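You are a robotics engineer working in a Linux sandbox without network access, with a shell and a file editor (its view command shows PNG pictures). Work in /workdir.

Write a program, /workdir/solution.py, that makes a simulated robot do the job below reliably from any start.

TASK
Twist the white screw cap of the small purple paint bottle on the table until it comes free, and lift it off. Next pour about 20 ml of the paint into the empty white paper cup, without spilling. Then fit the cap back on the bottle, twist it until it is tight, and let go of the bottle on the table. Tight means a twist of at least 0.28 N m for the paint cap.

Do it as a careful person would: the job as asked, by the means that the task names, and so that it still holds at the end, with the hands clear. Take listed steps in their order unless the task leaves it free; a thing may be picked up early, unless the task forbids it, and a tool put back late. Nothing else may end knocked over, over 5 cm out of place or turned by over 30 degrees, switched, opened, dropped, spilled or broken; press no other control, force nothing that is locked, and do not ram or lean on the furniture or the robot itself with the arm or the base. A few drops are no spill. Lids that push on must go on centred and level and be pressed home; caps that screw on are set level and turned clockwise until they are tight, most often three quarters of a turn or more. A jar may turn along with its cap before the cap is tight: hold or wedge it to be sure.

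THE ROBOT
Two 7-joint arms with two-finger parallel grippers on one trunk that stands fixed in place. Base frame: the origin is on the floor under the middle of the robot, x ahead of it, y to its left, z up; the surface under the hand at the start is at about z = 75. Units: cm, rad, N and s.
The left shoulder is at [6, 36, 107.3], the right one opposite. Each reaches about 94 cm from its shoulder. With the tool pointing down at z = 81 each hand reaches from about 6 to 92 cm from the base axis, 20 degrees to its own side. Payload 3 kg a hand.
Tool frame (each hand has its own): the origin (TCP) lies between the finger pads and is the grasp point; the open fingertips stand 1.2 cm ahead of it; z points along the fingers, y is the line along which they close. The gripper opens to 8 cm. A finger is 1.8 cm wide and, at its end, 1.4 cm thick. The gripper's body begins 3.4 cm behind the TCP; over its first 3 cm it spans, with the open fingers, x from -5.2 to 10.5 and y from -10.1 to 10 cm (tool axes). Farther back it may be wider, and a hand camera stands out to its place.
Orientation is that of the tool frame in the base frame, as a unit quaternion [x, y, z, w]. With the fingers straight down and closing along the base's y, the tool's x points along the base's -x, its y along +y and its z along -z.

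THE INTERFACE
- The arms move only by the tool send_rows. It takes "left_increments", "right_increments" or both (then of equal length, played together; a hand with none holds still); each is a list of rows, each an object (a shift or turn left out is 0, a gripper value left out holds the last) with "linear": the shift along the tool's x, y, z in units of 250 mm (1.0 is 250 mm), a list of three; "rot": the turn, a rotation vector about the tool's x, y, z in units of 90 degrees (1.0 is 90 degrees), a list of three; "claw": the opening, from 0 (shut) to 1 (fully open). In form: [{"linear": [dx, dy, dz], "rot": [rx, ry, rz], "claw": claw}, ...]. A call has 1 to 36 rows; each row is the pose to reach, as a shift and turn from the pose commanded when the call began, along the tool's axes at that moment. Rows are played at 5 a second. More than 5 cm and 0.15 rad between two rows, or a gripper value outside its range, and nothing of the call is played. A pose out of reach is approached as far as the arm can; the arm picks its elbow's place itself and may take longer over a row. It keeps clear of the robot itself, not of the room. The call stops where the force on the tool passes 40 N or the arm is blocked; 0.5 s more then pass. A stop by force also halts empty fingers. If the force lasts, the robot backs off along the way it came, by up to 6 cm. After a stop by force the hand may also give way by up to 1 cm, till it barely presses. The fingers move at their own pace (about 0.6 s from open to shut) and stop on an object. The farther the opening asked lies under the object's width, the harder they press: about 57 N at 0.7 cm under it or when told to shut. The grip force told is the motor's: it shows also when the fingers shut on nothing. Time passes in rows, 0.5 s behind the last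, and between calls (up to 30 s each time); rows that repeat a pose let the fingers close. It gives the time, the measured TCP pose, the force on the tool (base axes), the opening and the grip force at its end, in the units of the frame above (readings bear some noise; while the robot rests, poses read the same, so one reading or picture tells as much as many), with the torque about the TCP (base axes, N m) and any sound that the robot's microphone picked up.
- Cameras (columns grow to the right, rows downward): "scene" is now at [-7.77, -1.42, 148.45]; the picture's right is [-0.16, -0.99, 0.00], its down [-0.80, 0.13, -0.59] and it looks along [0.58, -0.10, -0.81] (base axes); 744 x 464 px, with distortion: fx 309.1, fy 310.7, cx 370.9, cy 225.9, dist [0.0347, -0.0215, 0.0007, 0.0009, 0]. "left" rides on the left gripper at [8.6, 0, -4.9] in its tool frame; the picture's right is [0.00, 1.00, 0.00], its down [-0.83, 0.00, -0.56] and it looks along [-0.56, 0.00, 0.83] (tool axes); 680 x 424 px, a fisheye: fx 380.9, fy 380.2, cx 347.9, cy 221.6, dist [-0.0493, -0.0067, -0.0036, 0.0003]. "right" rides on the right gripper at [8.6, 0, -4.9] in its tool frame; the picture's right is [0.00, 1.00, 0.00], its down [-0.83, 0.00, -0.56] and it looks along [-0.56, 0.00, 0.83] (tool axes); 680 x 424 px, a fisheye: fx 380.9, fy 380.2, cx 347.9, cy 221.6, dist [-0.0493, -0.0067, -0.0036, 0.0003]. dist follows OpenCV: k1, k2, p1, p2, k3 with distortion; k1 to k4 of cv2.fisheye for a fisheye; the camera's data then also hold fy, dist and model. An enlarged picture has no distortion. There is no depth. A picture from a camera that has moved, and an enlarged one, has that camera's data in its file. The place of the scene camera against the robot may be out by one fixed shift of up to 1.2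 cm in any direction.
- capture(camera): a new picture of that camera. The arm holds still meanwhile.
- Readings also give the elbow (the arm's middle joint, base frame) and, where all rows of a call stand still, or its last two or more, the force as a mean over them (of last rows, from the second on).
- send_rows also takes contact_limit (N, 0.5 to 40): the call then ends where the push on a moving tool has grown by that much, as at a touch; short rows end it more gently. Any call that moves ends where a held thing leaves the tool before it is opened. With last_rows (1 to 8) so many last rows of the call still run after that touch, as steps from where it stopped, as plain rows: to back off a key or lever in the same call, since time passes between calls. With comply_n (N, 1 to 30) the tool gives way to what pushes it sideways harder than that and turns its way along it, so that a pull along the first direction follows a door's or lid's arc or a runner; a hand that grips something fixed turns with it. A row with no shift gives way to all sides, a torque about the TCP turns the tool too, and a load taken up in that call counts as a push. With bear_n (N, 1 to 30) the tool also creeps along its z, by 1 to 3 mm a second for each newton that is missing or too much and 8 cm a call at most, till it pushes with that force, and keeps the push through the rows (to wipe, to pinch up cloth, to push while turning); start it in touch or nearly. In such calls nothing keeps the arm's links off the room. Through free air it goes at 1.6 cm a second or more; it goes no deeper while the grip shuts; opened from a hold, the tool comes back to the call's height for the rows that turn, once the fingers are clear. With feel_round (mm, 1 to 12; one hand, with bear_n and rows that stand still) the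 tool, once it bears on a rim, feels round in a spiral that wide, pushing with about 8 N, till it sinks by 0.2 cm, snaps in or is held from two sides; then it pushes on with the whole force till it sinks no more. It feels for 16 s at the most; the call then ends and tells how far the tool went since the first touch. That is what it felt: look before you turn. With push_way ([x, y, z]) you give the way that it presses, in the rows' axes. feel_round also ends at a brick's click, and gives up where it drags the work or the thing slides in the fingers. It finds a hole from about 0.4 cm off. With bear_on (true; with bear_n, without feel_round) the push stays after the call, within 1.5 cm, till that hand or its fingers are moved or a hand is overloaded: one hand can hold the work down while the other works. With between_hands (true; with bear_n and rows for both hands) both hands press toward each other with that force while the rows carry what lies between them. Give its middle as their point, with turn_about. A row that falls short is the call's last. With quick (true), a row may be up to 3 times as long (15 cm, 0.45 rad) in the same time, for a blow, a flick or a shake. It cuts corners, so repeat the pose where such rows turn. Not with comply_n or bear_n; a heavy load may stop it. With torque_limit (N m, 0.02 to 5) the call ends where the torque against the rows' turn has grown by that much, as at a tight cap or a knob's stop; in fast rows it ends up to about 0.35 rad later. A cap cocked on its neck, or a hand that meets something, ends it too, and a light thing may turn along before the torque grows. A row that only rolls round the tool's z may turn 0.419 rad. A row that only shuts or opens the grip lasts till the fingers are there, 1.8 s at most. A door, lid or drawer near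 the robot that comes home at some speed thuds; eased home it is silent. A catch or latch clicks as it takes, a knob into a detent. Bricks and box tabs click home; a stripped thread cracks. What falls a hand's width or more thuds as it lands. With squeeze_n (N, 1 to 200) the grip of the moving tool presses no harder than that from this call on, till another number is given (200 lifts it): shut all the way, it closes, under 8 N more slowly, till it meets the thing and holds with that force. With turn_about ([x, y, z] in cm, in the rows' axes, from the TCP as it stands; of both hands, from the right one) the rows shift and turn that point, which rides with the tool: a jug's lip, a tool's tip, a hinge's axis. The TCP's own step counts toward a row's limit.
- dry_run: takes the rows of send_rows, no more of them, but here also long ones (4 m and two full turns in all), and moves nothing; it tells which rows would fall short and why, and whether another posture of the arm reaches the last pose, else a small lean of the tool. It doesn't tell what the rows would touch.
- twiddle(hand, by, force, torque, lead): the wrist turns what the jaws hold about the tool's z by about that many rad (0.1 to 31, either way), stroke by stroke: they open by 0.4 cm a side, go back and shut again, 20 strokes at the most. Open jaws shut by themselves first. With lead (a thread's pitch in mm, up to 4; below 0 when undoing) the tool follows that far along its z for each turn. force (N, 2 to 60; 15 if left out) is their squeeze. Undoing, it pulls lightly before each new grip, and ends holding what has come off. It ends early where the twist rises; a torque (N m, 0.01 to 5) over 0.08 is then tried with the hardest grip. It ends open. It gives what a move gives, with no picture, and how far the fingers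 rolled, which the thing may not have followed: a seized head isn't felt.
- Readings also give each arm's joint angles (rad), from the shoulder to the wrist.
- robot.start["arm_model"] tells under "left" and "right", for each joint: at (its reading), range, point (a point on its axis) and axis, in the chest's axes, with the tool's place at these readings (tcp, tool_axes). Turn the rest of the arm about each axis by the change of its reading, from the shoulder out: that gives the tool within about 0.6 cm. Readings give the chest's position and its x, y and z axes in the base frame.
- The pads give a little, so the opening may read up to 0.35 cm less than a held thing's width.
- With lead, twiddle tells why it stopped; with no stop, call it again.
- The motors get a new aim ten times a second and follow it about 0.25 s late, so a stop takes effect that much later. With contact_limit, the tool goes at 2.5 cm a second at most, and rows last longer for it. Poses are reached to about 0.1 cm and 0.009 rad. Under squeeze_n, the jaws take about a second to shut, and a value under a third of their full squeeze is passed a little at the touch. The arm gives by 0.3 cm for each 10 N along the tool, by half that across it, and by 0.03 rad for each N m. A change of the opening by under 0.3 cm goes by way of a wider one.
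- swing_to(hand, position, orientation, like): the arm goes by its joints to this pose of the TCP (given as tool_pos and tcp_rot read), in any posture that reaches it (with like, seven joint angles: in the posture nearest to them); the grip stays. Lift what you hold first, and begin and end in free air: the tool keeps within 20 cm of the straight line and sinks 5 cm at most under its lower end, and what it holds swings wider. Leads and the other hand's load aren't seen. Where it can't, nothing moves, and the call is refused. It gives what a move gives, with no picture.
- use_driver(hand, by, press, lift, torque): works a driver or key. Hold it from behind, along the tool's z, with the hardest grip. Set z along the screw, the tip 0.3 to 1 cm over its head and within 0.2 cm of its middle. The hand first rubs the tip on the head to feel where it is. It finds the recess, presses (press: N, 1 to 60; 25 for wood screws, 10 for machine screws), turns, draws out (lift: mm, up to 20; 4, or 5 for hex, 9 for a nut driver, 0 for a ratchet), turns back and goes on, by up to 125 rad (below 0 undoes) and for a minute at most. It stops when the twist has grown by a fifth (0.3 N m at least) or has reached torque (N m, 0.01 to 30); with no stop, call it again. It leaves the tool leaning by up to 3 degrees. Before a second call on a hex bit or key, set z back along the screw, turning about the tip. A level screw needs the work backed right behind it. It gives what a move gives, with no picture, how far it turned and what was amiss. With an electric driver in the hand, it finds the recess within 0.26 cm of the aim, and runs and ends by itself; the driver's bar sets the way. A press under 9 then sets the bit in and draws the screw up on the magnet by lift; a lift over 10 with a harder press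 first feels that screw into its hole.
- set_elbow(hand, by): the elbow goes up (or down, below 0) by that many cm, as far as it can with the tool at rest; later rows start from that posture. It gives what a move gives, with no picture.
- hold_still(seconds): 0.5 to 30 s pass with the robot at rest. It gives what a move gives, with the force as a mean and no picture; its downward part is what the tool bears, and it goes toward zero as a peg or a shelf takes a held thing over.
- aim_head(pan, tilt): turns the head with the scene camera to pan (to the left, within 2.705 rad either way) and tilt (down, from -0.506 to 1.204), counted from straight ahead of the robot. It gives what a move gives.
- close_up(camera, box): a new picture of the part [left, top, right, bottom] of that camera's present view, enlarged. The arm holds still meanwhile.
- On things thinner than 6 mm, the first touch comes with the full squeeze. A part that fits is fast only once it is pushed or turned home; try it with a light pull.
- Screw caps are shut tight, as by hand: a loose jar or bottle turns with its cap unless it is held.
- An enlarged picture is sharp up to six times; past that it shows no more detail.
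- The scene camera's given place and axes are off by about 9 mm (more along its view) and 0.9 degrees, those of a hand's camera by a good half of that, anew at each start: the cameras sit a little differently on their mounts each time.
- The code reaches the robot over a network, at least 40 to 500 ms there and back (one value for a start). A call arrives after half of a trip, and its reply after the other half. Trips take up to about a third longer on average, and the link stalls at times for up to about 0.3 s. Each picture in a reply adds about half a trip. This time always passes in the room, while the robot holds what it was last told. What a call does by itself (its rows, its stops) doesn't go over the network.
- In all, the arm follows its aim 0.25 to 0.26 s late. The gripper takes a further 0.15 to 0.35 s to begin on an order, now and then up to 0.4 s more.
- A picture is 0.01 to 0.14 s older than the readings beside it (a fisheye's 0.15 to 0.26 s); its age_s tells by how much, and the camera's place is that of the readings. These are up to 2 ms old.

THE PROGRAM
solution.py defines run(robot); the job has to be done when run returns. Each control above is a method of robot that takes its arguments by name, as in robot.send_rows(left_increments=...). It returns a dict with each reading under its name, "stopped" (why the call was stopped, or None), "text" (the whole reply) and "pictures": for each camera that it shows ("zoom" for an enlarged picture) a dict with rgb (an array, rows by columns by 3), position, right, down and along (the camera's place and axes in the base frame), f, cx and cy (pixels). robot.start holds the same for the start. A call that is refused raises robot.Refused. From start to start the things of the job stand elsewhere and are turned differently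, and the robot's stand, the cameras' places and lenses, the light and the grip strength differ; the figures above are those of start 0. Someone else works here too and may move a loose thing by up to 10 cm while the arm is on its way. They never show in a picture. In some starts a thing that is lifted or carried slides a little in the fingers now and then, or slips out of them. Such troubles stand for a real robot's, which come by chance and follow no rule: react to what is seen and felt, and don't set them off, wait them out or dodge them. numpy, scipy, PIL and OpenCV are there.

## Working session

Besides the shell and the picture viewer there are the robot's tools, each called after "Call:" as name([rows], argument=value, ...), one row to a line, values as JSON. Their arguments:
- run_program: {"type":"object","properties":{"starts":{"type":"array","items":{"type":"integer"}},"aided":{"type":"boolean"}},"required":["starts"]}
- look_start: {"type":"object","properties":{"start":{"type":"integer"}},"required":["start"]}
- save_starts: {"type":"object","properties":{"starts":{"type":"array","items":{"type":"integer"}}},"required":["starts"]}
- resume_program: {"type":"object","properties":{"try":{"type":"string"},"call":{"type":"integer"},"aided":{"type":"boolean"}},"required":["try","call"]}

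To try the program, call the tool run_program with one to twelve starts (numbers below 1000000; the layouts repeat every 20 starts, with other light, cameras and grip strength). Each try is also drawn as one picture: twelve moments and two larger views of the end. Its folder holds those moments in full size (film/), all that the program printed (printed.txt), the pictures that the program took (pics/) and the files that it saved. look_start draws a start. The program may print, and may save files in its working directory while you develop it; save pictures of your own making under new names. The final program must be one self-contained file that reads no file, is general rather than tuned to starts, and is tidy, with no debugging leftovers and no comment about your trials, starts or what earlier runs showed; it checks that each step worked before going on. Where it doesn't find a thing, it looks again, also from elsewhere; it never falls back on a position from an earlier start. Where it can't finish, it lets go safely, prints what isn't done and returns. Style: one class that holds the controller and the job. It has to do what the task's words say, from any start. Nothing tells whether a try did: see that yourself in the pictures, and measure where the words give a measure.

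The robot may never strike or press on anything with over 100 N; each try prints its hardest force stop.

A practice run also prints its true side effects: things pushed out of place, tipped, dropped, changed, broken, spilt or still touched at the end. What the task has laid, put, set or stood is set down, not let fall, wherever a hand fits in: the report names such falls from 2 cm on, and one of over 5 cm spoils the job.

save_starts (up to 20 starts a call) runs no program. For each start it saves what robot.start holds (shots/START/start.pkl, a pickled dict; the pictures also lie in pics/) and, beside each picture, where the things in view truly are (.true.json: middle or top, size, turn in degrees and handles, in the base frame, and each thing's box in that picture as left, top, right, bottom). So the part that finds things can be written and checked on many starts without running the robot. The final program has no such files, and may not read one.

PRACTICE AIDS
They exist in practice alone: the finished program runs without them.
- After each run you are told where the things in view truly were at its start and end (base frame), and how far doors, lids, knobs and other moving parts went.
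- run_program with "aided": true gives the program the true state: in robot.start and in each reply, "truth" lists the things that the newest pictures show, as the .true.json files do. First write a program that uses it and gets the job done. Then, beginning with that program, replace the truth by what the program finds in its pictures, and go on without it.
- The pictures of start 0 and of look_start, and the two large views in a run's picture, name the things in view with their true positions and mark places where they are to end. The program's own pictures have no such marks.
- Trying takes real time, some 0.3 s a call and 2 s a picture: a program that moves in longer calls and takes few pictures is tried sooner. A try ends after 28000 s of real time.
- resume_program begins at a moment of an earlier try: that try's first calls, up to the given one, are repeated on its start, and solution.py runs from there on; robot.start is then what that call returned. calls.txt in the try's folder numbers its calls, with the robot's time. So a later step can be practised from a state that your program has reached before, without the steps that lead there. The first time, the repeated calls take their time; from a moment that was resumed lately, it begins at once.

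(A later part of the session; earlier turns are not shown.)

Call:
run_program(starts=[4,16,19,8,17,11], aided=true)

```text
start 4: the program ran to its end; ended at 144 s after 95 calls; force stops 0; side effects: none; picture: runs/007_start4/film.png
truly, at the start (base frame, cm): paint bottle middle [56.8, 7.2, 79.4], turned 128.0 degrees; paper cup middle [73.0, -18.6, 78.8], turned -152.0 degrees; fabric blossom middle [61.9, 30.4, 75.6], turned -90.0 degrees; paper plate middle [65.0, 27.2, 75.8], turned -90.0 degrees; fabric blossom middle [61.8, 23.8, 75.6], turned -65.0 degrees; paint cap middle [56.8, 7.2, 83.4], turned 128.0 degrees; fabric blossom middle [68.2, 30.3, 75.6], turned -40.0 degrees; sifting flap middle [72.3, -35.0, 84.7], turned to -0.0 degrees (shut 0.0, open 100.0); fabric blossom middle [68.3, 23.9, 75.6], turned -15.0 degrees; pouring flap middle [72.7, -37.5, 84.7], turned to -0.0 degrees (shut 0.0, open 100.0); craft stick middle [58.5, -37.0, 75.1], turned -78.0 degrees; paper cup middle [80.5, 41.0, 78.6], turned -90.0 degrees; glitter shaker middle [72.5, -36.2, 79.7], turned -82.0 degrees; lamp head middle [86.0, -12.5, 120.6], turned to 0.0 degrees (shut -40.0, open 40.0); art brush middle [85.7, 48.1, 83.8], turned -90.0 degrees; paper cup middle [65.0, -46.5, 78.6], turned -90.0 degrees
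truly, at the end (base frame, cm): paint bottle middle [57.0, 7.2, 79.4], turned 127.0 degrees; paper cup middle [73.0, -18.6, 78.8], turned -152.0 degrees; paint cap middle [57.0, 7.2, 83.4], turned 169.0 degrees; fabric blossom middle [61.8, 23.8, 75.6], turned -65.0 degrees; fabric blossom middle [61.9, 30.4, 75.6], turned -90.0 degrees; paper plate middle [65.0, 27.2, 75.8], turned -90.0 degrees; fabric blossom middle [68.3, 23.9, 75.6], turned -15.0 degrees; fabric blossom middle [68.2, 30.3, 75.6], turned -40.0 degrees; craft mat middle [80.1, -7.4, 75.1], turned -90.0 degrees; frosted plastic sheet middle [82.5, -10.7, 75.2], turned -85.0 degrees; paper plate middle [84.5, 27.2, 75.8], turned -90.0 degrees; lamp head middle [86.0, -12.5, 120.6], turned to 0.0 degrees (shut -40.0, open 40.0); paper cup middle [80.5, 41.0, 78.6], turned -90.0 degrees; paper cup middle [87.6, -15.2, 78.8], turned -90.0 degrees
truly, parts that move: sifting flap turns from 0 (shut) to 100 (open) degrees: -0 at the start, -0 to -0 on the way, -0 at the end; pouring flap turns from 0 (shut) to 100 (open) degrees: -0 at the start, -0 to -0 on the way, -0 at the end; lamp head turns from -40 (shut) to 40 (open) degrees: 0 at the start, 0 to 0 on the way, 0 at the end; sifting flap turns from 0 (shut) to 100 (open) degrees: -0 at the start, -0 to -0 on the way, -0 at the end; pouring flap turns from 0 (shut) to 100 (open) degrees: -0 at the start, -0 to -0 on the way, -0 at the end; pouring flap turns from 0 (shut) to 100 (open) degrees: -0 at the start, -0 to -0 on the way, -0 at the end; sifting flap turns from 0 (shut) to 100 (open) degrees: -0 at the start, -0 to -0 on the way, -0 at the end; kitchen scale tare button slides from 0 (shut) to 2 (open) mm: -0 at the start, -0 to -0 on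 the way, -0 at the end

start 16: the program ran to its end; ended at 174 s after 87 calls; force stops 0; side effects: none; picture: runs/007_start16/film.png
truly, at the start (base frame, cm): paint bottle middle [64.5, -22.6, 79.4], turned -153.0 degrees; paper cup middle [83.6, -8.2, 78.8], turned 104.0 degrees; paint cap middle [64.5, -22.6, 83.4], turned -153.0 degrees; pouring flap middle [77.7, -32.4, 84.7], turned to -0.0 degrees (shut 0.0, open 100.0); sifting flap middle [77.3, -30.0, 84.7], turned to -0.0 degrees (shut 0.0, open 100.0); paper cup middle [70.0, -41.5, 78.6], turned -90.0 degrees; fabric blossom middle [66.8, 28.8, 75.6], turned -65.0 degrees; lamp head middle [91.1, -7.5, 120.6], turned to 0.0 degrees (shut -40.0, open 40.0); craft stick middle [63.5, -32.0, 75.1], turned -78.0 degrees; pouring flap middle [82.3, -40.7, 84.7], turned to -0.0 degrees (shut 0.0, open 100.0); fabric blossom middle [73.3, 28.9, 75.6], turned -15.0 degrees; sifting flap middle [82.7, -38.3, 84.7], turned to -0.0 degrees (shut 0.0, open 100.0); paper plate middle [70.0, 32.2, 75.8], turned -90.0 degrees; glitter shaker middle [77.5, -31.2, 79.7], turned -82.0 degrees; fabric blossom middle [66.9, 35.4, 75.6], turned -90.0 degrees; fabric blossom middle [73.2, 35.3, 75.6], turned -40.0 degrees
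truly, at the end (base frame, cm): paint bottle middle [64.7, -22.6, 79.4], turned -153.0 degrees; paper cup middle [83.6, -8.2, 78.8], turned 104.0 degrees; paint cap middle [64.7, -22.6, 83.4], turned -114.0 degrees; sifting flap middle [77.3, -30.0, 84.7], turned to -0.0 degrees (shut 0.0, open 100.0); pouring flap middle [77.7, -32.4, 84.7], turned to -0.0 degrees (shut 0.0, open 100.0); glitter shaker middle [77.5, -31.2, 79.7], turned -82.0 degrees; craft stick middle [63.5, -32.0, 75.1], turned -78.0 degrees; sifting flap middle [82.7, -38.3, 84.7], turned to -0.0 degrees (shut 0.0, open 100.0); paper cup middle [70.0, -41.5, 78.6], turned -90.0 degrees; pouring flap middle [82.3, -40.7, 84.7], turned to -0.0 degrees (shut 0.0, open 100.0); paper plate middle [70.0, 32.2, 75.8], turned -90.0 degrees; glitter shaker middle [82.5, -39.5, 79.7], turned -100.0 degrees; sifting flap middle [87.2, -46.3, 84.7], turned to -0.0 degrees (shut 0.0, open 100.0); lamp head middle [91.1, -7.5, 120.6], turned to 0.0 degrees (shut -40.0, open 40.0); paper cup middle [92.6, -10.2, 78.8], turned -90.0 degrees; frosted plastic sheet middle [87.6, -5.7, 75.2], turned -85.0 degrees
truly, parts that move: pouring flap turns from 0 (shut) to 100 (open) degrees: -0 at the start, -0 to -0 on the way, -0 at the end; sifting flap turns from 0 (shut) to 100 (open) degrees: -0 at the start, -0 to -0 on the way, -0 at the end; lamp head turns from -40 (shut) to 40 (open) degrees: 0 at the start, 0 to 0 on the way, 0 at the end; pouring flap turns from 0 (shut) to 100 (open) degrees: -0 at the start, -0 to -0 on the way, -0 at the end; sifting flap turns from 0 (shut) to 100 (open) degrees: -0 at the start, -0 to -0 on the way, -0 at the end; supply drawer slides from 0 (shut) to 310 (open)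 mm: 0 at the start, 0 to 0 on the way, 0 at the end; sifting flap turns from 0 (shut) to 100 (open) degrees: -0 at the start, -0 to -0 on the way, -0 at the end; tool drawer slides from 0 (shut) to 310 (open) mm: 0 at the start, 0 to 0 on the way, 0 at the end

start 19: the program ran to its end; ended at 166 s after 95 calls; force stops 1, the hardest at 40 N; side effects: paint purple/cap is still touched; picture: runs/007_start19/film.png
truly, at the start (base frame, cm): paint bottle middle [53.3, 13.8, 79.4], turned -133.0 degrees; paper cup middle [67.0, -1.9, 78.8], turned 115.0 degrees; lamp head middle [81.0, -2.5, 120.6], turned to 0.0 degrees (shut -40.0, open 40.0); sifting flap middle [67.3, -25.0, 84.7], turned to -0.0 degrees (shut 0.0, open 100.0); pouring flap middle [67.7, -27.4, 84.7], turned to -0.0 degrees (shut 0.0, open 100.0); sifting flap middle [72.7, -33.3, 84.7], turned to -0.0 degrees (shut 0.0, open 100.0); pouring flap middle [72.3, -35.7, 84.7], turned to -0.0 degrees (shut 0.0, open 100.0); glitter shaker middle [67.5, -26.2, 79.7], turned -82.0 degrees; paint cap middle [53.3, 13.8, 83.4], turned -133.0 degrees; glitter shaker middle [72.5, -34.5, 79.7], turned -100.0 degrees; sifting flap middle [77.2, -41.3, 84.7], turned to -0.0 degrees (shut 0.0, open 100.0); paper cup middle [82.6, -5.2, 78.8], turned -90.0 degrees; fabric blossom middle [56.8, 33.8, 75.6], turned -65.0 degrees; pouring flap middle [77.8, -43.7, 84.7], turned to -0.0 degrees (shut 0.0, open 100.0); paper cup middle [60.0, -36.5, 78.6], turned -90.0 degrees; paper plate middle [60.0, 37.2, 75.8], turned -90.0 degrees
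truly, at the end (base frame, cm): paint bottle middle [52.8, 9.3, 84.4], turned -137.0 degrees; paper cup middle [67.0, -1.9, 78.8], turned 115.0 degrees; paint cap middle [52.7, 9.2, 88.4], turned -94.0 degrees; fabric blossom middle [56.8, 33.8, 75.6], turned -65.0 degrees; fabric blossom middle [63.3, 33.9, 75.6], turned -15.0 degrees; craft mat middle [75.1, 2.6, 75.1], turned -90.0 degrees; paper plate middle [60.0, 37.2, 75.8], turned -90.0 degrees; fabric blossom middle [56.9, 40.4, 75.6], turned -90.0 degrees; frosted plastic sheet middle [77.6, -0.7, 75.2], turned -85.0 degrees; fabric blossom middle [63.2, 40.3, 75.6], turned -40.0 degrees; paper cup middle [82.6, -5.2, 78.8], turned -90.0 degrees; sifting flap middle [67.3, -25.0, 84.7], turned to -0.0 degrees (shut 0.0, open 100.0); craft stick middle [53.5, -27.0, 75.1], turned -78.0 degrees; paper plate middle [79.5, 37.2, 75.8], turned -90.0 degrees; glitter shaker middle [67.5, -26.2, 79.7], turned -82.0 degrees; pouring flap middle [67.7, -27.4, 84.7], turned to -0.0 degrees (shut 0.0, open 100.0)
truly, parts that move: lamp head turns from -40 (shut) to 40 (open) degrees: 0 at the start, 0 to 0 on the way, 0 at the end; sifting flap turns from 0 (shut) to 100 (open) degrees: -0 at the start, -0 to -0 on the way, -0 at the end; pouring flap turns from 0 (shut) to 100 (open) degrees: -0 at the start, -0 to -0 on the way, -0 at the end; sifting flap turns from 0 (shut) to 100 (open) degrees: -0 at the start, -0 to -0 on the way, -0 at the end; pouring flap turns from 0 (shut) to 100 (open) degrees: -0 at the start, -0 to -0 on the way, -0 at the end; sifting flap turns from 0 (shut) to 100 (open) degrees: -0 at the start, -0 to -0 on the way, -0 at the end; pouring flap turns from 0 (shut) to 100 (open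) degrees: -0 at the start, -0 to -0 on the way, -0 at the end; sifting flap turns from 0 (shut) to 100 (open) degrees: -0 at the start, -0 to -0 on the way, -0 at the end

start 8: the program ran to its end; ended at 164 s after 88 calls; force stops 0; side effects: none; picture: runs/007_start8/film.png
truly, at the start (base frame, cm): paint bottle middle [55.5, -14.5, 79.4], turned 100.0 degrees; paper cup middle [85.7, 10.0, 78.8], turned -34.0 degrees; paint cap middle [55.5, -14.5, 83.4], turned 100.0 degrees; sifting flap middle [72.3, -25.0, 84.7], turned to -0.0 degrees (shut 0.0, open 100.0); pouring flap middle [72.7, -27.4, 84.7], turned to -0.0 degrees (shut 0.0, open 100.0); paper cup middle [65.0, -36.5, 78.6], turned -90.0 degrees; craft stick middle [58.5, -27.0, 75.1], turned -78.0 degrees; sifting flap middle [77.7, -33.3, 84.7], turned to -0.0 degrees (shut 0.0, open 100.0); glitter shaker middle [72.5, -26.2, 79.7], turned -82.0 degrees; pouring flap middle [77.3, -35.7, 84.7], turned to -0.0 degrees (shut 0.0, open 100.0); glitter shaker middle [77.5, -34.5, 79.7], turned -100.0 degrees; sifting flap middle [82.2, -41.3, 84.7], turned to -0.0 degrees (shut 0.0, open 100.0); lamp head middle [86.0, -2.5, 120.6], turned to 0.0 degrees (shut -40.0, open 40.0); pouring flap middle [82.8, -43.7, 84.7], turned to -0.0 degrees (shut 0.0, open 100.0); glitter shaker middle [82.5, -42.5, 79.7], turned -76.0 degrees; fabric blossom middle [61.8, 33.8, 75.6], turned -65.0 degrees
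truly, at the end (base frame, cm): paint bottle middle [55.6, -14.6, 79.4], turned 111.0 degrees; paper cup middle [85.7, 10.0, 78.8], turned -34.0 degrees; paint cap middle [55.6, -14.6, 83.4], turned 142.0 degrees; sifting flap middle [72.3, -25.0, 84.7], turned to -0.0 degrees (shut 0.0, open 100.0); pouring flap middle [72.7, -27.4, 84.7], turned to -0.0 degrees (shut 0.0, open 100.0); craft stick middle [58.5, -27.0, 75.1], turned -78.0 degrees; glitter shaker middle [72.5, -26.2, 79.7], turned -82.0 degrees; paper plate middle [65.0, 37.2, 75.8], turned -90.0 degrees; paper cup middle [65.0, -36.5, 78.6], turned -90.0 degrees; sifting flap middle [77.7, -33.3, 84.7], turned to -0.0 degrees (shut 0.0, open 100.0); pouring flap middle [77.3, -35.7, 84.7], turned to -0.0 degrees (shut 0.0, open 100.0); glitter shaker middle [77.5, -34.5, 79.7], turned -100.0 degrees; craft mat middle [80.1, 2.6, 75.1], turned -90.0 degrees; frosted plastic sheet middle [82.6, -0.7, 75.2], turned -85.0 degrees; lamp head middle [86.0, -2.5, 120.6], turned to 0.0 degrees (shut -40.0, open 40.0); paper cup middle [87.6, -5.2, 78.8], turned -90.0 degrees
truly, parts that move: sifting flap turns from 0 (shut) to 100 (open) degrees: -0 at the start, -0 to -0 on the way, -0 at the end; pouring flap turns from 0 (shut) to 100 (open) degrees: -0 at the start, -0 to -0 on the way, -0 at the end; sifting flap turns from 0 (shut) to 100 (open) degrees: -0 at the start, -0 to -0 on the way, -0 at the end; pouring flap turns from 0 (shut) to 100 (open) degrees: -0 at the start, -0 to -0 on the way, -0 at the end; sifting flap turns from 0 (shut) to 100 (open) degrees: -0 at the start, -0 to -0 on the way, -0 at the end; lamp head turns from -40 (shut) to 40 (open) degrees: 0 at the start, 0 to 0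 on the way, 0 at the end; pouring flap turns from 0 (shut) to 100 (open) degrees: -0 at the start, -0 to -0 on the way, -0 at the end; sifting flap turns from 0 (shut) to 100 (open) degrees: -0 at the start, -0 to -0 on the way, -0 at the end

start 17: the program ran to its end; ended at 49 s after 38 calls; force stops 0; side effects: paint purple is still touched; picture: runs/007_start17/film.png
truly, at the start (base frame, cm): paint bottle middle [55.1, 19.2, 79.4], turned 95.0 degrees; paper cup middle [81.1, 11.5, 78.8], turned 32.0 degrees; sifting flap middle [72.3, -25.0, 84.7], turned to -0.0 degrees (shut 0.0, open 100.0); pouring flap middle [72.7, -27.4, 84.7], turned to -0.0 degrees (shut 0.0, open 100.0); lamp head middle [86.0, -2.5, 120.6], turned to 0.0 degrees (shut -40.0, open 40.0); glitter shaker middle [72.5, -26.2, 79.7], turned -82.0 degrees; sifting flap middle [77.7, -33.3, 84.7], turned to -0.0 degrees (shut 0.0, open 100.0); pouring flap middle [77.3, -35.7, 84.7], turned to -0.0 degrees (shut 0.0, open 100.0); craft stick middle [58.5, -27.0, 75.1], turned -78.0 degrees; paper cup middle [65.0, -36.5, 78.6], turned -90.0 degrees; paint cap middle [55.1, 19.2, 83.4], turned 95.0 degrees; glitter shaker middle [77.5, -34.5, 79.7], turned -100.0 degrees; paper cup middle [87.6, -5.2, 78.8], turned -90.0 degrees; frosted plastic sheet middle [82.6, -0.7, 75.2], turned -85.0 degrees; craft mat middle [80.1, 2.6, 75.1], turned -90.0 degrees; sifting flap middle [82.2, -41.3, 84.7], turned to -0.0 degrees (shut 0.0, open 100.0)
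truly, at the end (base frame, cm): paint bottle middle [50.0, 3.0, 89.7], turned 88.0 degrees; paper cup middle [81.1, 11.5, 78.8], turned 32.0 degrees; paint cap middle [50.3, -12.6, 75.7], turned 38.0 degrees; craft stick middle [58.5, -27.0, 75.1], turned -78.0 degrees; sifting flap middle [72.3, -25.0, 84.7], turned to -0.0 degrees (shut 0.0, open 100.0); pouring flap middle [72.7, -27.4, 84.7], turned to -0.0 degrees (shut 0.0, open 100.0); glitter shaker middle [72.5, -26.2, 79.7], turned -82.0 degrees; craft mat middle [80.1, 2.6, 75.1], turned -90.0 degrees; paper cup middle [65.0, -36.5, 78.6], turned -90.0 degrees; frosted plastic sheet middle [82.6, -0.7, 75.2], turned -85.0 degrees; fabric blossom middle [61.8, 33.8, 75.6], turned -65.0 degrees; sifting flap middle [77.7, -33.3, 84.7], turned to -0.0 degrees (shut 0.0, open 100.0); fabric blossom middle [68.3, 33.9, 75.6], turned -15.0 degrees; pouring flap middle [77.3, -35.7, 84.7], turned to -0.0 degrees (shut 0.0, open 100.0); paper plate middle [65.0, 37.2, 75.8], turned -90.0 degrees; paper cup middle [87.6, -5.2, 78.8], turned -90.0 degrees
truly, parts that move: sifting flap turns from 0 (shut) to 100 (open) degrees: -0 at the start, -0 to -0 on the way, -0 at the end; pouring flap turns from 0 (shut) to 100 (open) degrees: -0 at the start, -0 to -0 on the way, -0 at the end; lamp head turns from -40 (shut) to 40 (open) degrees: 0 at the start, 0 to 0 on the way, 0 at the end; sifting flap turns from 0 (shut) to 100 (open) degrees: -0 at the start, -0 to -0 on the way, -0 at the end; pouring flap turns from 0 (shut) to 100 (open) degrees: -0 at the start, -0 to -0 on the way, -0 at the end; sifting flap turns from 0 (shut) to 100 (open) degrees: -0 at the start, -0 to -0 on the way, -0 at the end; lamp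 button slides from 0 (shut) to 3 (open) mm: -0 at the start, -0 to -0 on the way, -0 at the end; sifting flap turns from 0 (shut) to 100 (open) degrees: -0 at the start, -0 to -0 on the way, -0 at the end

start 11: the program ran to its end; ended at 138 s after 99 calls; force stops 0; side effects: none; picture: runs/007_start11/film.png
truly, at the start (base frame, cm): paint bottle middle [55.7, 0.8, 79.4], turned 50.0 degrees; paper cup middle [68.1, -0.4, 78.8], turned 151.0 degrees; sifting flap middle [67.3, -30.0, 84.7], turned to -0.0 degrees (shut 0.0, open 100.0); pouring flap middle [67.7, -32.5, 84.7], turned to -0.0 degrees (shut 0.0, open 100.0); sifting flap middle [72.7, -38.3, 84.7], turned to -0.0 degrees (shut 0.0, open 100.0); pouring flap middle [72.3, -40.8, 84.7], turned to -0.0 degrees (shut 0.0, open 100.0); glitter shaker middle [67.5, -31.2, 79.7], turned -82.0 degrees; paper cup middle [60.0, -41.5, 78.6], turned -90.0 degrees; glitter shaker middle [72.5, -39.5, 79.7], turned -100.0 degrees; craft stick middle [53.5, -32.0, 75.1], turned -78.0 degrees; sifting flap middle [77.2, -46.3, 84.7], turned to -0.0 degrees (shut 0.0, open 100.0); pouring flap middle [77.8, -48.7, 84.7], turned to -0.0 degrees (shut 0.0, open 100.0); paper plate middle [60.0, 32.2, 75.8], turned -90.0 degrees; fabric blossom middle [56.8, 28.8, 75.6], turned -65.0 degrees; fabric blossom middle [63.3, 28.9, 75.6], turned -15.0 degrees; fabric blossom middle [56.9, 35.4, 75.6], turned -90.0 degrees
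truly, at the end (base frame, cm): paint bottle middle [55.5, 1.0, 79.4], turned 51.0 degrees; paper cup middle [68.1, -0.4, 78.8], turned 151.0 degrees; paint cap middle [55.5, 1.0, 83.4], turned 88.0 degrees; fabric blossom middle [56.8, 28.8, 75.6], turned -65.0 degrees; fabric blossom middle [63.3, 28.9, 75.6], turned -15.0 degrees; paper plate middle [60.0, 32.2, 75.8], turned -90.0 degrees; fabric blossom middle [56.9, 35.4, 75.6], turned -90.0 degrees; fabric blossom middle [63.2, 35.3, 75.6], turned -40.0 degrees; craft mat middle [75.1, -2.4, 75.1], turned -90.0 degrees; frosted plastic sheet middle [77.5, -5.7, 75.2], turned -85.0 degrees; lamp head middle [81.0, -7.5, 120.6], turned to 0.0 degrees (shut -40.0, open 40.0); paper cup middle [82.6, -10.2, 78.8], turned -90.0 degrees; sifting flap middle [67.3, -30.0, 84.7], turned to -0.0 degrees (shut 0.0, open 100.0); paper plate middle [79.5, 32.2, 75.8], turned -90.0 degrees; pouring flap middle [67.7, -32.5, 84.7], turned to -0.0 degrees (shut 0.0, open 100.0); glitter shaker middle [67.5, -31.2, 79.7], turned -82.0 degrees
truly, parts that move: sifting flap turns from 0 (shut) to 100 (open) degrees: -0 at the start, -0 to -0 on the way, -0 at the end; pouring flap turns from 0 (shut) to 100 (open) degrees: -0 at the start, -0 to -0 on the way, -0 at the end; sifting flap turns from 0 (shut) to 100 (open) degrees: -0 at the start, -0 to -0 on the way, -0 at the end; pouring flap turns from 0 (shut) to 100 (open) degrees: -0 at the start, -0 to -0 on the way, -0 at the end; sifting flap turns from 0 (shut) to 100 (open) degrees: -0 at the start, -0 to -0 on the way, -0 at the end; pouring flap turns from 0 (shut) to 100 (open) degrees: -0 at the start, -0 to -0 on the way, -0 at the end; lamp head turns from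 -40 (shut) to 40 (open) degrees: 0 at the start, 0 to 0 on the way, 0 at the end; sifting flap turns from 0 (shut) to 100 (open) degrees: -0 at the start, -0 to -0 on the way, -0 at the end
```

```bash
cd /workdir; for d in runs/007*; do echo $d $(stat -c %y $d/solution.py | cut -c12-19) $(stat -c %y $d/printed.txt | cut -c12-19); grep -E 'ABORT|MOVED|WEIGHT|FEEL|^tilt|short|stopped|Error' $d/printed.txt | cut -c1-200; done
```

```text
runs/007_start11 18:47:00 18:52:47
tilt 2 [([69.3, 3.3, 85.8], 16.0, 88)]
WEIGHT [0.01, -0.02, -0.4]
move 83 right [50.07  0.11 93.22] -> [49.97, 0.12, 93.62] stopped in row 15 (right hand): the force on the tool changed by as much as was asked; the commanded pose now lies on the row's line, as far a
roll 85 5.34 stopped in row 21 (right hand): the torque grew by the amount asked; the commanded pose is now the measured one [50.09, 0.09, 93.29] q7 0.953 T -0.1 0.14 F [-0.3, 0.4, -1.2] w 2.56 3.09 [
move 96 right [55.7  0.8 83.4] -> [55.65, 0.83, 84.07] stopped in row 10 (right hand): the force on the tool changed by as much as was asked; the commanded pose now lies on the row's line, as far alon
runs/007_start16 18:46:59 18:53:16
tilt 0 [([84.9, -4.5, 85.7], -157.0, 88)]
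WEIGHT [-0.01, -0.01, -0.41]
move 70 right [50.11  0.11 93.41] -> [50.07, 0.13, 94.65] stopped in row 9 (right hand): the force on the tool changed by as much as was asked; the commanded pose now lies on the row's line, as far al
FEEL clock: 149.5
roll 73 5.34 stopped in row 21 (right hand): the torque grew by the amount asked; the commanded pose is now the measured one [50.0, -0.18, 93.47] q7 0.944 T -0.14 0.14 F [0.4, 0.3, 0.3] w 2.6 3.12 [([
move 84 right [ 64.5 -22.6  83.4] -> [64.69, -22.59, 84.03] stopped in row 9 (right hand): the force on the tool changed by as much as was asked; the commanded pose now lies on the row's line, as far 
runs/007_start17 18:46:59 18:48:18
move 34 left [50.  25.5 96. ] -> [50.07, 3.13, 89.28] stopped in row 4 (right hand): the held thing left the tool; the commanded pose is now the measured one t 46.0 q [0.445, 0.508, -0.159, 2.302, 1.8
ABORT stopped in row 4 (right hand): the held thing left the tool; the commanded pose is now the measured one clock: 46.0
stopped in row 4 (right hand): the held thing left the tool; the commanded pose is now the measured one
runs/007_start19 18:47:28 18:54:02
tilt 2 [([68.2, 1.8, 85.7], 166.0, 88)]
WEIGHT [-0.02, 0.01, -0.38]
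move 79 right [50.19 -0.07 93.34] -> [50.17, -0.0, 93.71] stopped in row 16 (right hand): the force on the tool changed by as much as was asked; the commanded pose now lies on the row's line, as far a
roll 81 5.34 stopped in row 21 (right hand): the torque grew by the amount asked; the commanded pose is now the measured one [50.17, -0.03, 93.39] q7 0.942 T -0.09 0.08 F [-1.1, -0.2, -0.4] w 2.57 3.1
move 91 right [53.3 13.8 85.4] -> [52.63, 9.2, 88.98] stopped in row 8 (right hand): the force on the tool passed its limit at 40 N (the readings are from after the stop); the commanded pose is now th
ABORT stopped in row 8 (right hand): the force on the tool passed its limit at 40 N (the readings are from after the stop); the commanded pose is now the measured one clock: 161.8
stopped in row 8 (right hand): the force on the tool passed its limit at 40 N (the readings are from after the stop); the commanded pose is now the measured one
runs/007_start4 18:47:28 18:53:40
tilt 1 [([74.2, -15.1, 85.7], 160.0, 88)]
WEIGHT [-0.02, -0.1, -0.4]
move 79 right [50.07  0.13 93.24] -> [50.05, 0.17, 93.65] stopped in row 17 (right hand): the force on the tool changed by as much as was asked; the commanded pose now lies on the row's line, as far a
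roll 81 5.34 stopped in row 21 (right hand): the torque grew by the amount asked; the commanded pose is now the measured one [50.04, 0.11, 93.37] q7 0.948 T -0.21 0.16 F [0.5, -1.0, 0.4] w 2.58 3.11 [
move 92 right [56.8  7.2 83.4] -> [56.77, 7.17, 84.01] stopped in row 10 (right hand): the force on the tool changed by as much as was asked; the commanded pose now lies on the row's line, as far alon
runs/007_start8 18:46:59 18:53:08
tilt 0 [([86.9, 13.5, 85.7], 159.0, 88)]
WEIGHT [-0.01, 0.01, -0.44]
move 72 right [50.19  0.05 93.23] -> [50.15, 0.09, 93.77] stopped in row 14 (right hand): the force on the tool changed by as much as was asked; the commanded pose now lies on the row's line, as far a
roll 74 5.34 stopped in row 21 (right hand): the torque grew by the amount asked; the commanded pose is now the measured one [50.07, 0.1, 93.51] q7 0.939 T -0.17 0.12 F [0.4, 0.5, -1.0] w 2.59 3.08 [(
move 85 right [ 55.5 -14.5  83.4] -> [55.58, -14.63, 83.94] stopped in row 9 (right hand): the force on the tool changed by as much as was asked; the commanded pose now lies on the row's line, as far 
```

```bash
cd /workdir && ls && ls dev runs && cat dev/base.py && cat dev/e6.py
```

```text
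dev
pics
runs
shots
solution.py
start0
dev:
base.py
cam.py
e1.py
e2.py
e3.py
e4.py
e5.py
e6.py
f1.py
k1.py
k2.py
k3.py
k4.py
k5.py
k6.py
kin.py
m0.png
m1.png
m2.png
m3.png
mont.py
summ.py
v.png

runs:
002_start0
003_start0
004_start0
005_start0
006_start1
006_start3
007_start11
007_start16
007_start17
007_start19
007_start4
007_start8
import numpy as np, pickle, json, time
from scipy.spatial.transform import Rotation as Rot, Slerp
np.set_printoptions(precision=3, suppress=True, linewidth=160)
DOWN = np.array([[-1.,0,0],[0,1,0],[0,0,-1]])
def rz(a): return Rot.from_rotvec([0,0,a]).as_matrix()
def rv(v): return Rot.from_rotvec(v).as_matrix()
def unit(v): v=np.asarray(v,float); return v/np.linalg.norm(v)
def frame(z,x):
    z=unit(z); x=np.asarray(x,float); x=unit(x-z*(x@z)); return np.column_stack([x,np.cross(z,x),z])
class Base:
    def __init__(s, robot):
        s.robot=robot; s.st=dict(robot.start); s.log=[]; s.n=0
    def call(s,name,**kw):
        t0=time.time(); c0=s.st.get("clock",0); r=getattr(s.robot,name)(**kw); s.n+=1; s.log.append((s.n,name,round(r.get("clock",c0)-c0,1),round(time.time()-t0,1)))
        s.st.update(r); s.last=r
        return r
    def pose(s,h):
        return np.array(s.st[h+'_tool_pos'],float), Rot.from_quat(s.st[h+'_tcp_rot']).as_matrix()
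    def rows(s,h,poses,claw=None):
        p0,R0=s.pose(h); out=[]
        for p,R in poses:
            r={'linear':(R0.T@(p-p0)/25).tolist(),'rot':(Rot.from_matrix(R0.T@R).as_rotvec()/(np.pi/2)).tolist()}
            if claw is not None: r['claw']=claw
            out.append(r)
        return out
    def line(s,h,p,R=None,step=3.,turn=.12,n=None):
        p0,R0=s.pose(h); p=np.asarray(p,float)
        if R is None: R=R0
        w=Rot.from_matrix(R0.T@R).as_rotvec()
        n=n or max(1,int(np.ceil(max(np.linalg.norm(p-p0)/step,np.linalg.norm(w)/turn))))
        return [(p0+(p-p0)*k/n,R0@rv(w*k/n)) for k in range(1,n+1)]
    def move(s,h,p,R=None,claw=None,step=3.,turn=.12,**kw):
        r=s.call('send_rows',**{h+'_increments':s.rows(h,s.line(h,p,R,step,turn),claw)},**kw)
        print('move',s.n,h,np.round(p,2),'->',r[h+'_tool_pos'],r['stopped'],'t',r['clock'],'q',r[h+'_joint angles'],'F',r[h+'_contact_force'])
        return r
    def grip(s,h,claw,n=1,**kw):
        r=s.call('send_rows',**{h+'_increments':[{'claw':claw}]*n},**kw)
        print('grip',s.n,h,claw,r[h+'_width'],r[h+'_grip_force'],r['stopped'],'F',r['left_contact_force'],r['right_contact_force'])
        return r
    def truth(s,name):
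        return [t for t in s.st.get('truth',[]) if t['name']==name]
    def T(s,name):
        t=s.truth(name); return [(x['centre'],x['yaw'],x['tilt'])+tuple((k,v) for k,v in x.items() if k not in('name','centre','yaw','tilt','size','foot_top_z')) for x in t]
    def err(s,h,p,R):
        p0,R0=s.pose(h); return np.asarray(p)-p0, Rot.from_matrix(R@R0.T).as_rotvec()
    def fine(s,h,p,R,**kw):
        s.move(h,p,R,**kw); print('   e0',*s.err(h,p,R))
        s.call('hold_still',seconds=1); print('   e1',*s.err(h,p,R))
        for k in range(2):
            s.call('send_rows',**{h+'_increments':s.rows(h,[(np.asarray(p,float),R)]*3)}); print('   e2',*s.err(h,p,R))
    def zoom(s,cam,p,half,pic=None):
        c=s.call('capture',camera=cam)['pictures'][cam] if pic is None else pic
        d=np.asarray(p)-c['position']; x,y,z=d@c['right'],d@c['down'],d@c['along']
        r=np.hypot(x,y); k=np.arctan2(r,z)/r if cam!='scene' else 1/z
        u,v=c['cx']+c['f']*x*k,c['cy']+c['f']*y*k
        s.call('close_up',camera=cam,box=[int(u-half*1.6),int(v-half),int(u+half*1.6),int(v+half)]); return c
def brief(r): return '\n'.join(l for l in r['text'].split('\n') if not any(w in l for w in('chest','head pan','elbow')))
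Y=lambda d: rz(np.radians(d))@DOWN
def hdg(d): return np.array([np.cos(np.radians(d)),np.sin(np.radians(d)),0])
UP=np.array([0,0,1.])
class S(Base):
    meta=[]
    def note(s,label):
        s.meta.append(dict(label=label,n=s.n,**{k:s.st[k] for k in s.st if k.endswith(('tool_pos','tcp_rot','width','clock'))},truth=[t for t in s.st['truth'] if t['name'] in('paint bottle','paint cap','paper cup')]))
    def cap(s,cam,label):
        c=s.call('capture',camera=cam)['pictures'][cam]; s.note(label); print('pic',s.n,label,s.T('paint bottle'),s.T('paint cap'),s.st['left_width'],s.st['right_width']); return c
    def get(s,name):
        t=[t for t in s.truth(name) if name!='paper cup' or t['yaw']!=-90.0]
        if t: setattr(s,name,np.array(t[0]['centre']))
        return getattr(s,name)
    def to(s,h,p,R,tol=.1,**kw):
        r=s.move(h,p,R,**kw)
        for k in range(2):
            if r['stopped'] or np.linalg.norm(s.err(h,p,R)[0])<tol: break
            r=s.move(h,p,R)
        if r['stopped']: raise RuntimeError(r['stopped'])
    def path(s,h,poses,**kw):
        r=s.call('send_rows',**{h+'_increments':s.rows(h,poses)},**kw)
        print('path',s.n,h,r['stopped'],'t',r['clock'],'err',*s.err(h,*poses[-1]),'q',r[h+'_joint angles'],[l for l in r['text'].split('\n') if 'short' in l])
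        if r['stopped']: raise RuntimeError(r['stopped'])
    def roll(s,angs,lead=.4,**kw):
        R0=s.pose('right')[1]
        r=s.call('send_rows',right_increments=[{'rot':[0,0,a/(np.pi/2)],'linear':[0,0,a/2/np.pi*lead/25]} for a in angs],**kw)
        print('roll',s.n,round(angs[-1],2),r['stopped'],r['right_tool_pos'],'q7',r['right_joint angles'][6],'T',r['right_ft_torque'][2],r['left_ft_torque'][2],'F',r['right_contact_force'],'w',r['right_width'],r['left_width'],s.T('paint bottle'),s.T('paint cap'),[l for l in r['text'].split('\n') if not l.startswith(('left','right','chest','head','clock','stopped'))]); return r
def run(robot):
    s=S(robot)
    try: go(s)
    except RuntimeError as e:
        print('ABORT',e,brief(s.last)); s.call('hold_still',seconds=2); s.cap('right','ab'); s.cap('left','ab'); s.cap('scene','ab')
    finally: open('times.txt','w').write('\n'.join(map(str,s.log))); json.dump(s.meta,open('meta.json','w')); print(' '*3000)
def go(s):
    b=s.get('paint bottle'); s.get('paper cup'); key=int(round(b[0]*10))%3
    s.call('aim_head',pan=0.,tilt=0.75)
    RB=frame([0,-1,0],[0,0,-1]); H=np.array([50,0,88.5])
    s.call('send_rows',right_increments=s.rows('right',s.line('right',[46,-40,108],n=12)),left_increments=s.rows('left',s.line('left',[46,40,108],n=12)))
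    s.call('close_up',camera='scene',box=[242,130,502,292]); s.note('scene')
    az=np.degrees(np.arctan2(b[1]+36,b[0]-6)); y0=az-98
    s.move('right',[b[0],b[1],100],Y(az+20),step=4,turn=.14); s.cap('right','far'); b=s.get('paint bottle')
    s.move('right',[b[0],b[1],89],Y(az+50)); s.cap('right','near1'); b=s.get('paint bottle')
    s.move('right',[b[0],b[1],89],Y(y0),turn=.14); s.cap('right','near2'); b=s.get('paint bottle')
    s.to('right',[b[0],b[1],86.5],Y(y0),claw=.7,tol=.3); s.cap('right','near3'); b=s.get('paint bottle')
    s.to('right',b+[0,0,4.6],Y(y0),step=1.5,tol=.07)
    s.grip('right',0,squeeze_n=200)
    s.cap('right','gripped')
    s.to('right',b+[0,0,7],Y(y0),step=1,tol=9)
    s.to('right',H+[0,0,5],Y(-62),step=2,tol=9)
    r=s.call('swing_to',hand='left',position=[50,26,102],orientation=Rot.from_matrix(RB).as_quat().tolist(),like=[.3,.2,-.45,2.45,1.4,1.7,-2.6])
    H=s.pose('right')[0]-[0,0,5]
    s.to('left',H+[0,8,0],RB,tol=9)
    s.cap('left','pre1'); s.cap('right','lifted')
    s.to('left',H+[0,3.5,0],RB,tol=9); s.cap('left','pre2')
    s.to('left',H,RB,step=1.5)
    s.grip('left',0,squeeze_n=200)
    s.cap('left','held')
    s.roll(-np.r_[np.arange(1,8)*.08,.56+np.arange(1,17)*.3])
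    p,R=s.pose('right'); r=s.move('right',p+[0,0,1.5],R,step=.25,contact_limit=4); print(s.T('paint bottle'),s.T('paint cap'))
    if r['stopped']:
        s.move('right',p,R)
        r=s.call('twiddle',hand='right',by=-6,force=40,lead=-4); print(brief(r)); print(s.T('paint bottle'),s.T('paint cap'))
        q,R=s.pose('right'); s.move('right',q+[0,0,1.5],R,step=.25,contact_limit=4)
    R=Y(245); P=p
    s.to('right',p+[0,0,3.5],R); s.cap('right','mouth0'); s.cap('left','open')
    HB=s.pose('left')[0]
    C=s.get('paper cup')+[0,0,3.6]
    W=np.array([50,max(C[1],0)+14,96])
    s.to('right',p+[0,-12,4.5],R,tol=9)
    s.to('left',W,RB,tol=9,step=2)
    RV=frame(hdg(35)*np.sin(np.radians(40))-UP*np.cos(np.radians(40)),-UP)@rz(np.radians(172))
    V=lambda: C+hdg(-90)*11.5+UP*18-RV@[8.6,0,-4.9]
    s.to('right',V(),RV,tol=.5); c=s.cap('right','cup')
    C2=s.get('paper cup')+[0,0,3.6]
    if np.linalg.norm(C2-C)>1:
        print('CUP MOVED',C,C2); C=C2; s.to('right',V(),RV,tol=.5); c=s.cap('right','cup')
    def zoom(label): s.zoom('right',C-[0,0,0],85,c); s.note(label)
    zoom('empty')
    hd=hdg(-110)
    def pp(deg,phi=-35):
        t=np.radians(deg); R=rv(np.cross(UP,hd)*t)@frame(hd,-UP)@rv([np.radians(phi),0,0])
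        lip=C+hd*.6+UP*max(2.4,1.3+8.8*np.cos(t))
        return lip-R@[-4.8,0,0]-1.1*(hd*np.cos(t)-UP*np.sin(t)),R
    s.to('left',*pp(50),step=2,turn=.07,tol=.3)
    zoom('t50'); s.cap('left','t50'); print('cup',s.T('paper cup'))
    s.path('left',[pp(d) for d in np.arange(54,89,4)]+[pp(88)])
    t0=s.st['clock']
    while s.st['clock']-t0<(6,9,12)[key]:
        zoom('pour'); s.call('hold_still',seconds=.5)
    zoom('pour'); print('tilt',key,s.T('paint bottle'))
    s.path('left',[pp(d) for d in np.arange(81,52,-7)])
    zoom('back'); s.call('hold_still',seconds=1.5); zoom('back')
    s.to('left',*pp(25,-20),turn=.08,tol=9); zoom('back')
    s.to('left',W,RB,step=2,turn=.07,tol=9)
    r=s.call('hold_still',seconds=30); print('WEIGHT',r['left_mean force'])
    zoom('final')
    s.to('right',P+[0,-12,4.5],R,tol=9)
    s.to('left',HB,RB,step=2)
    s.to('right',P+[0,0,3.5],R); s.cap('right','mouth1'); s.cap('left','back')
    d=s.get('paint bottle')-s.get('paint cap'); d[2]=0; p=s.pose('right')[0]+(d if np.linalg.norm(d)>.15 else 0); p[2]=P[2]
    s.to('right',p+[0,0,1.3],R,tol=.08); s.cap('right','mouth2')
    s.move('right',p-[0,0,.6],R,step=.12,contact_limit=4); print(s.T('paint bottle'),s.T('paint cap'),P)
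    s.cap('right','set')
    if s.pose('right')[0][2]>P[2]+.35:
        r=s.call('send_rows',right_increments=[{}]*3,bear_n=5,feel_round=4); print('FEEL',brief(r)); print(s.T('paint bottle'),s.T('paint cap'))
    s.roll(np.r_[np.arange(1,14)*.3,3.9+np.arange(1,19)*.08],torque_limit=.2)
    for k in range(10):
        if (s.st['right_ft_torque'][2]-s.st['left_ft_torque'][2])/2>.43: break
        s.roll([.04])
    s.cap('right','tight')
    s.grip('left',1); s.to('left',HB+[0,16,4],RB,tol=9)
    s.cap('right','lifted2')
    R=rz(np.radians(y0+62))@s.pose('right')[1]
    s.to('right',b+[0,0,6],R,step=2,tol=.3)
    s.move('right',b+[0,0,4],R,step=.2,contact_limit=3)
    s.grip('right',.7); s.to('right',b+[0,0,20],R,tol=9); s.cap('right','end')
```

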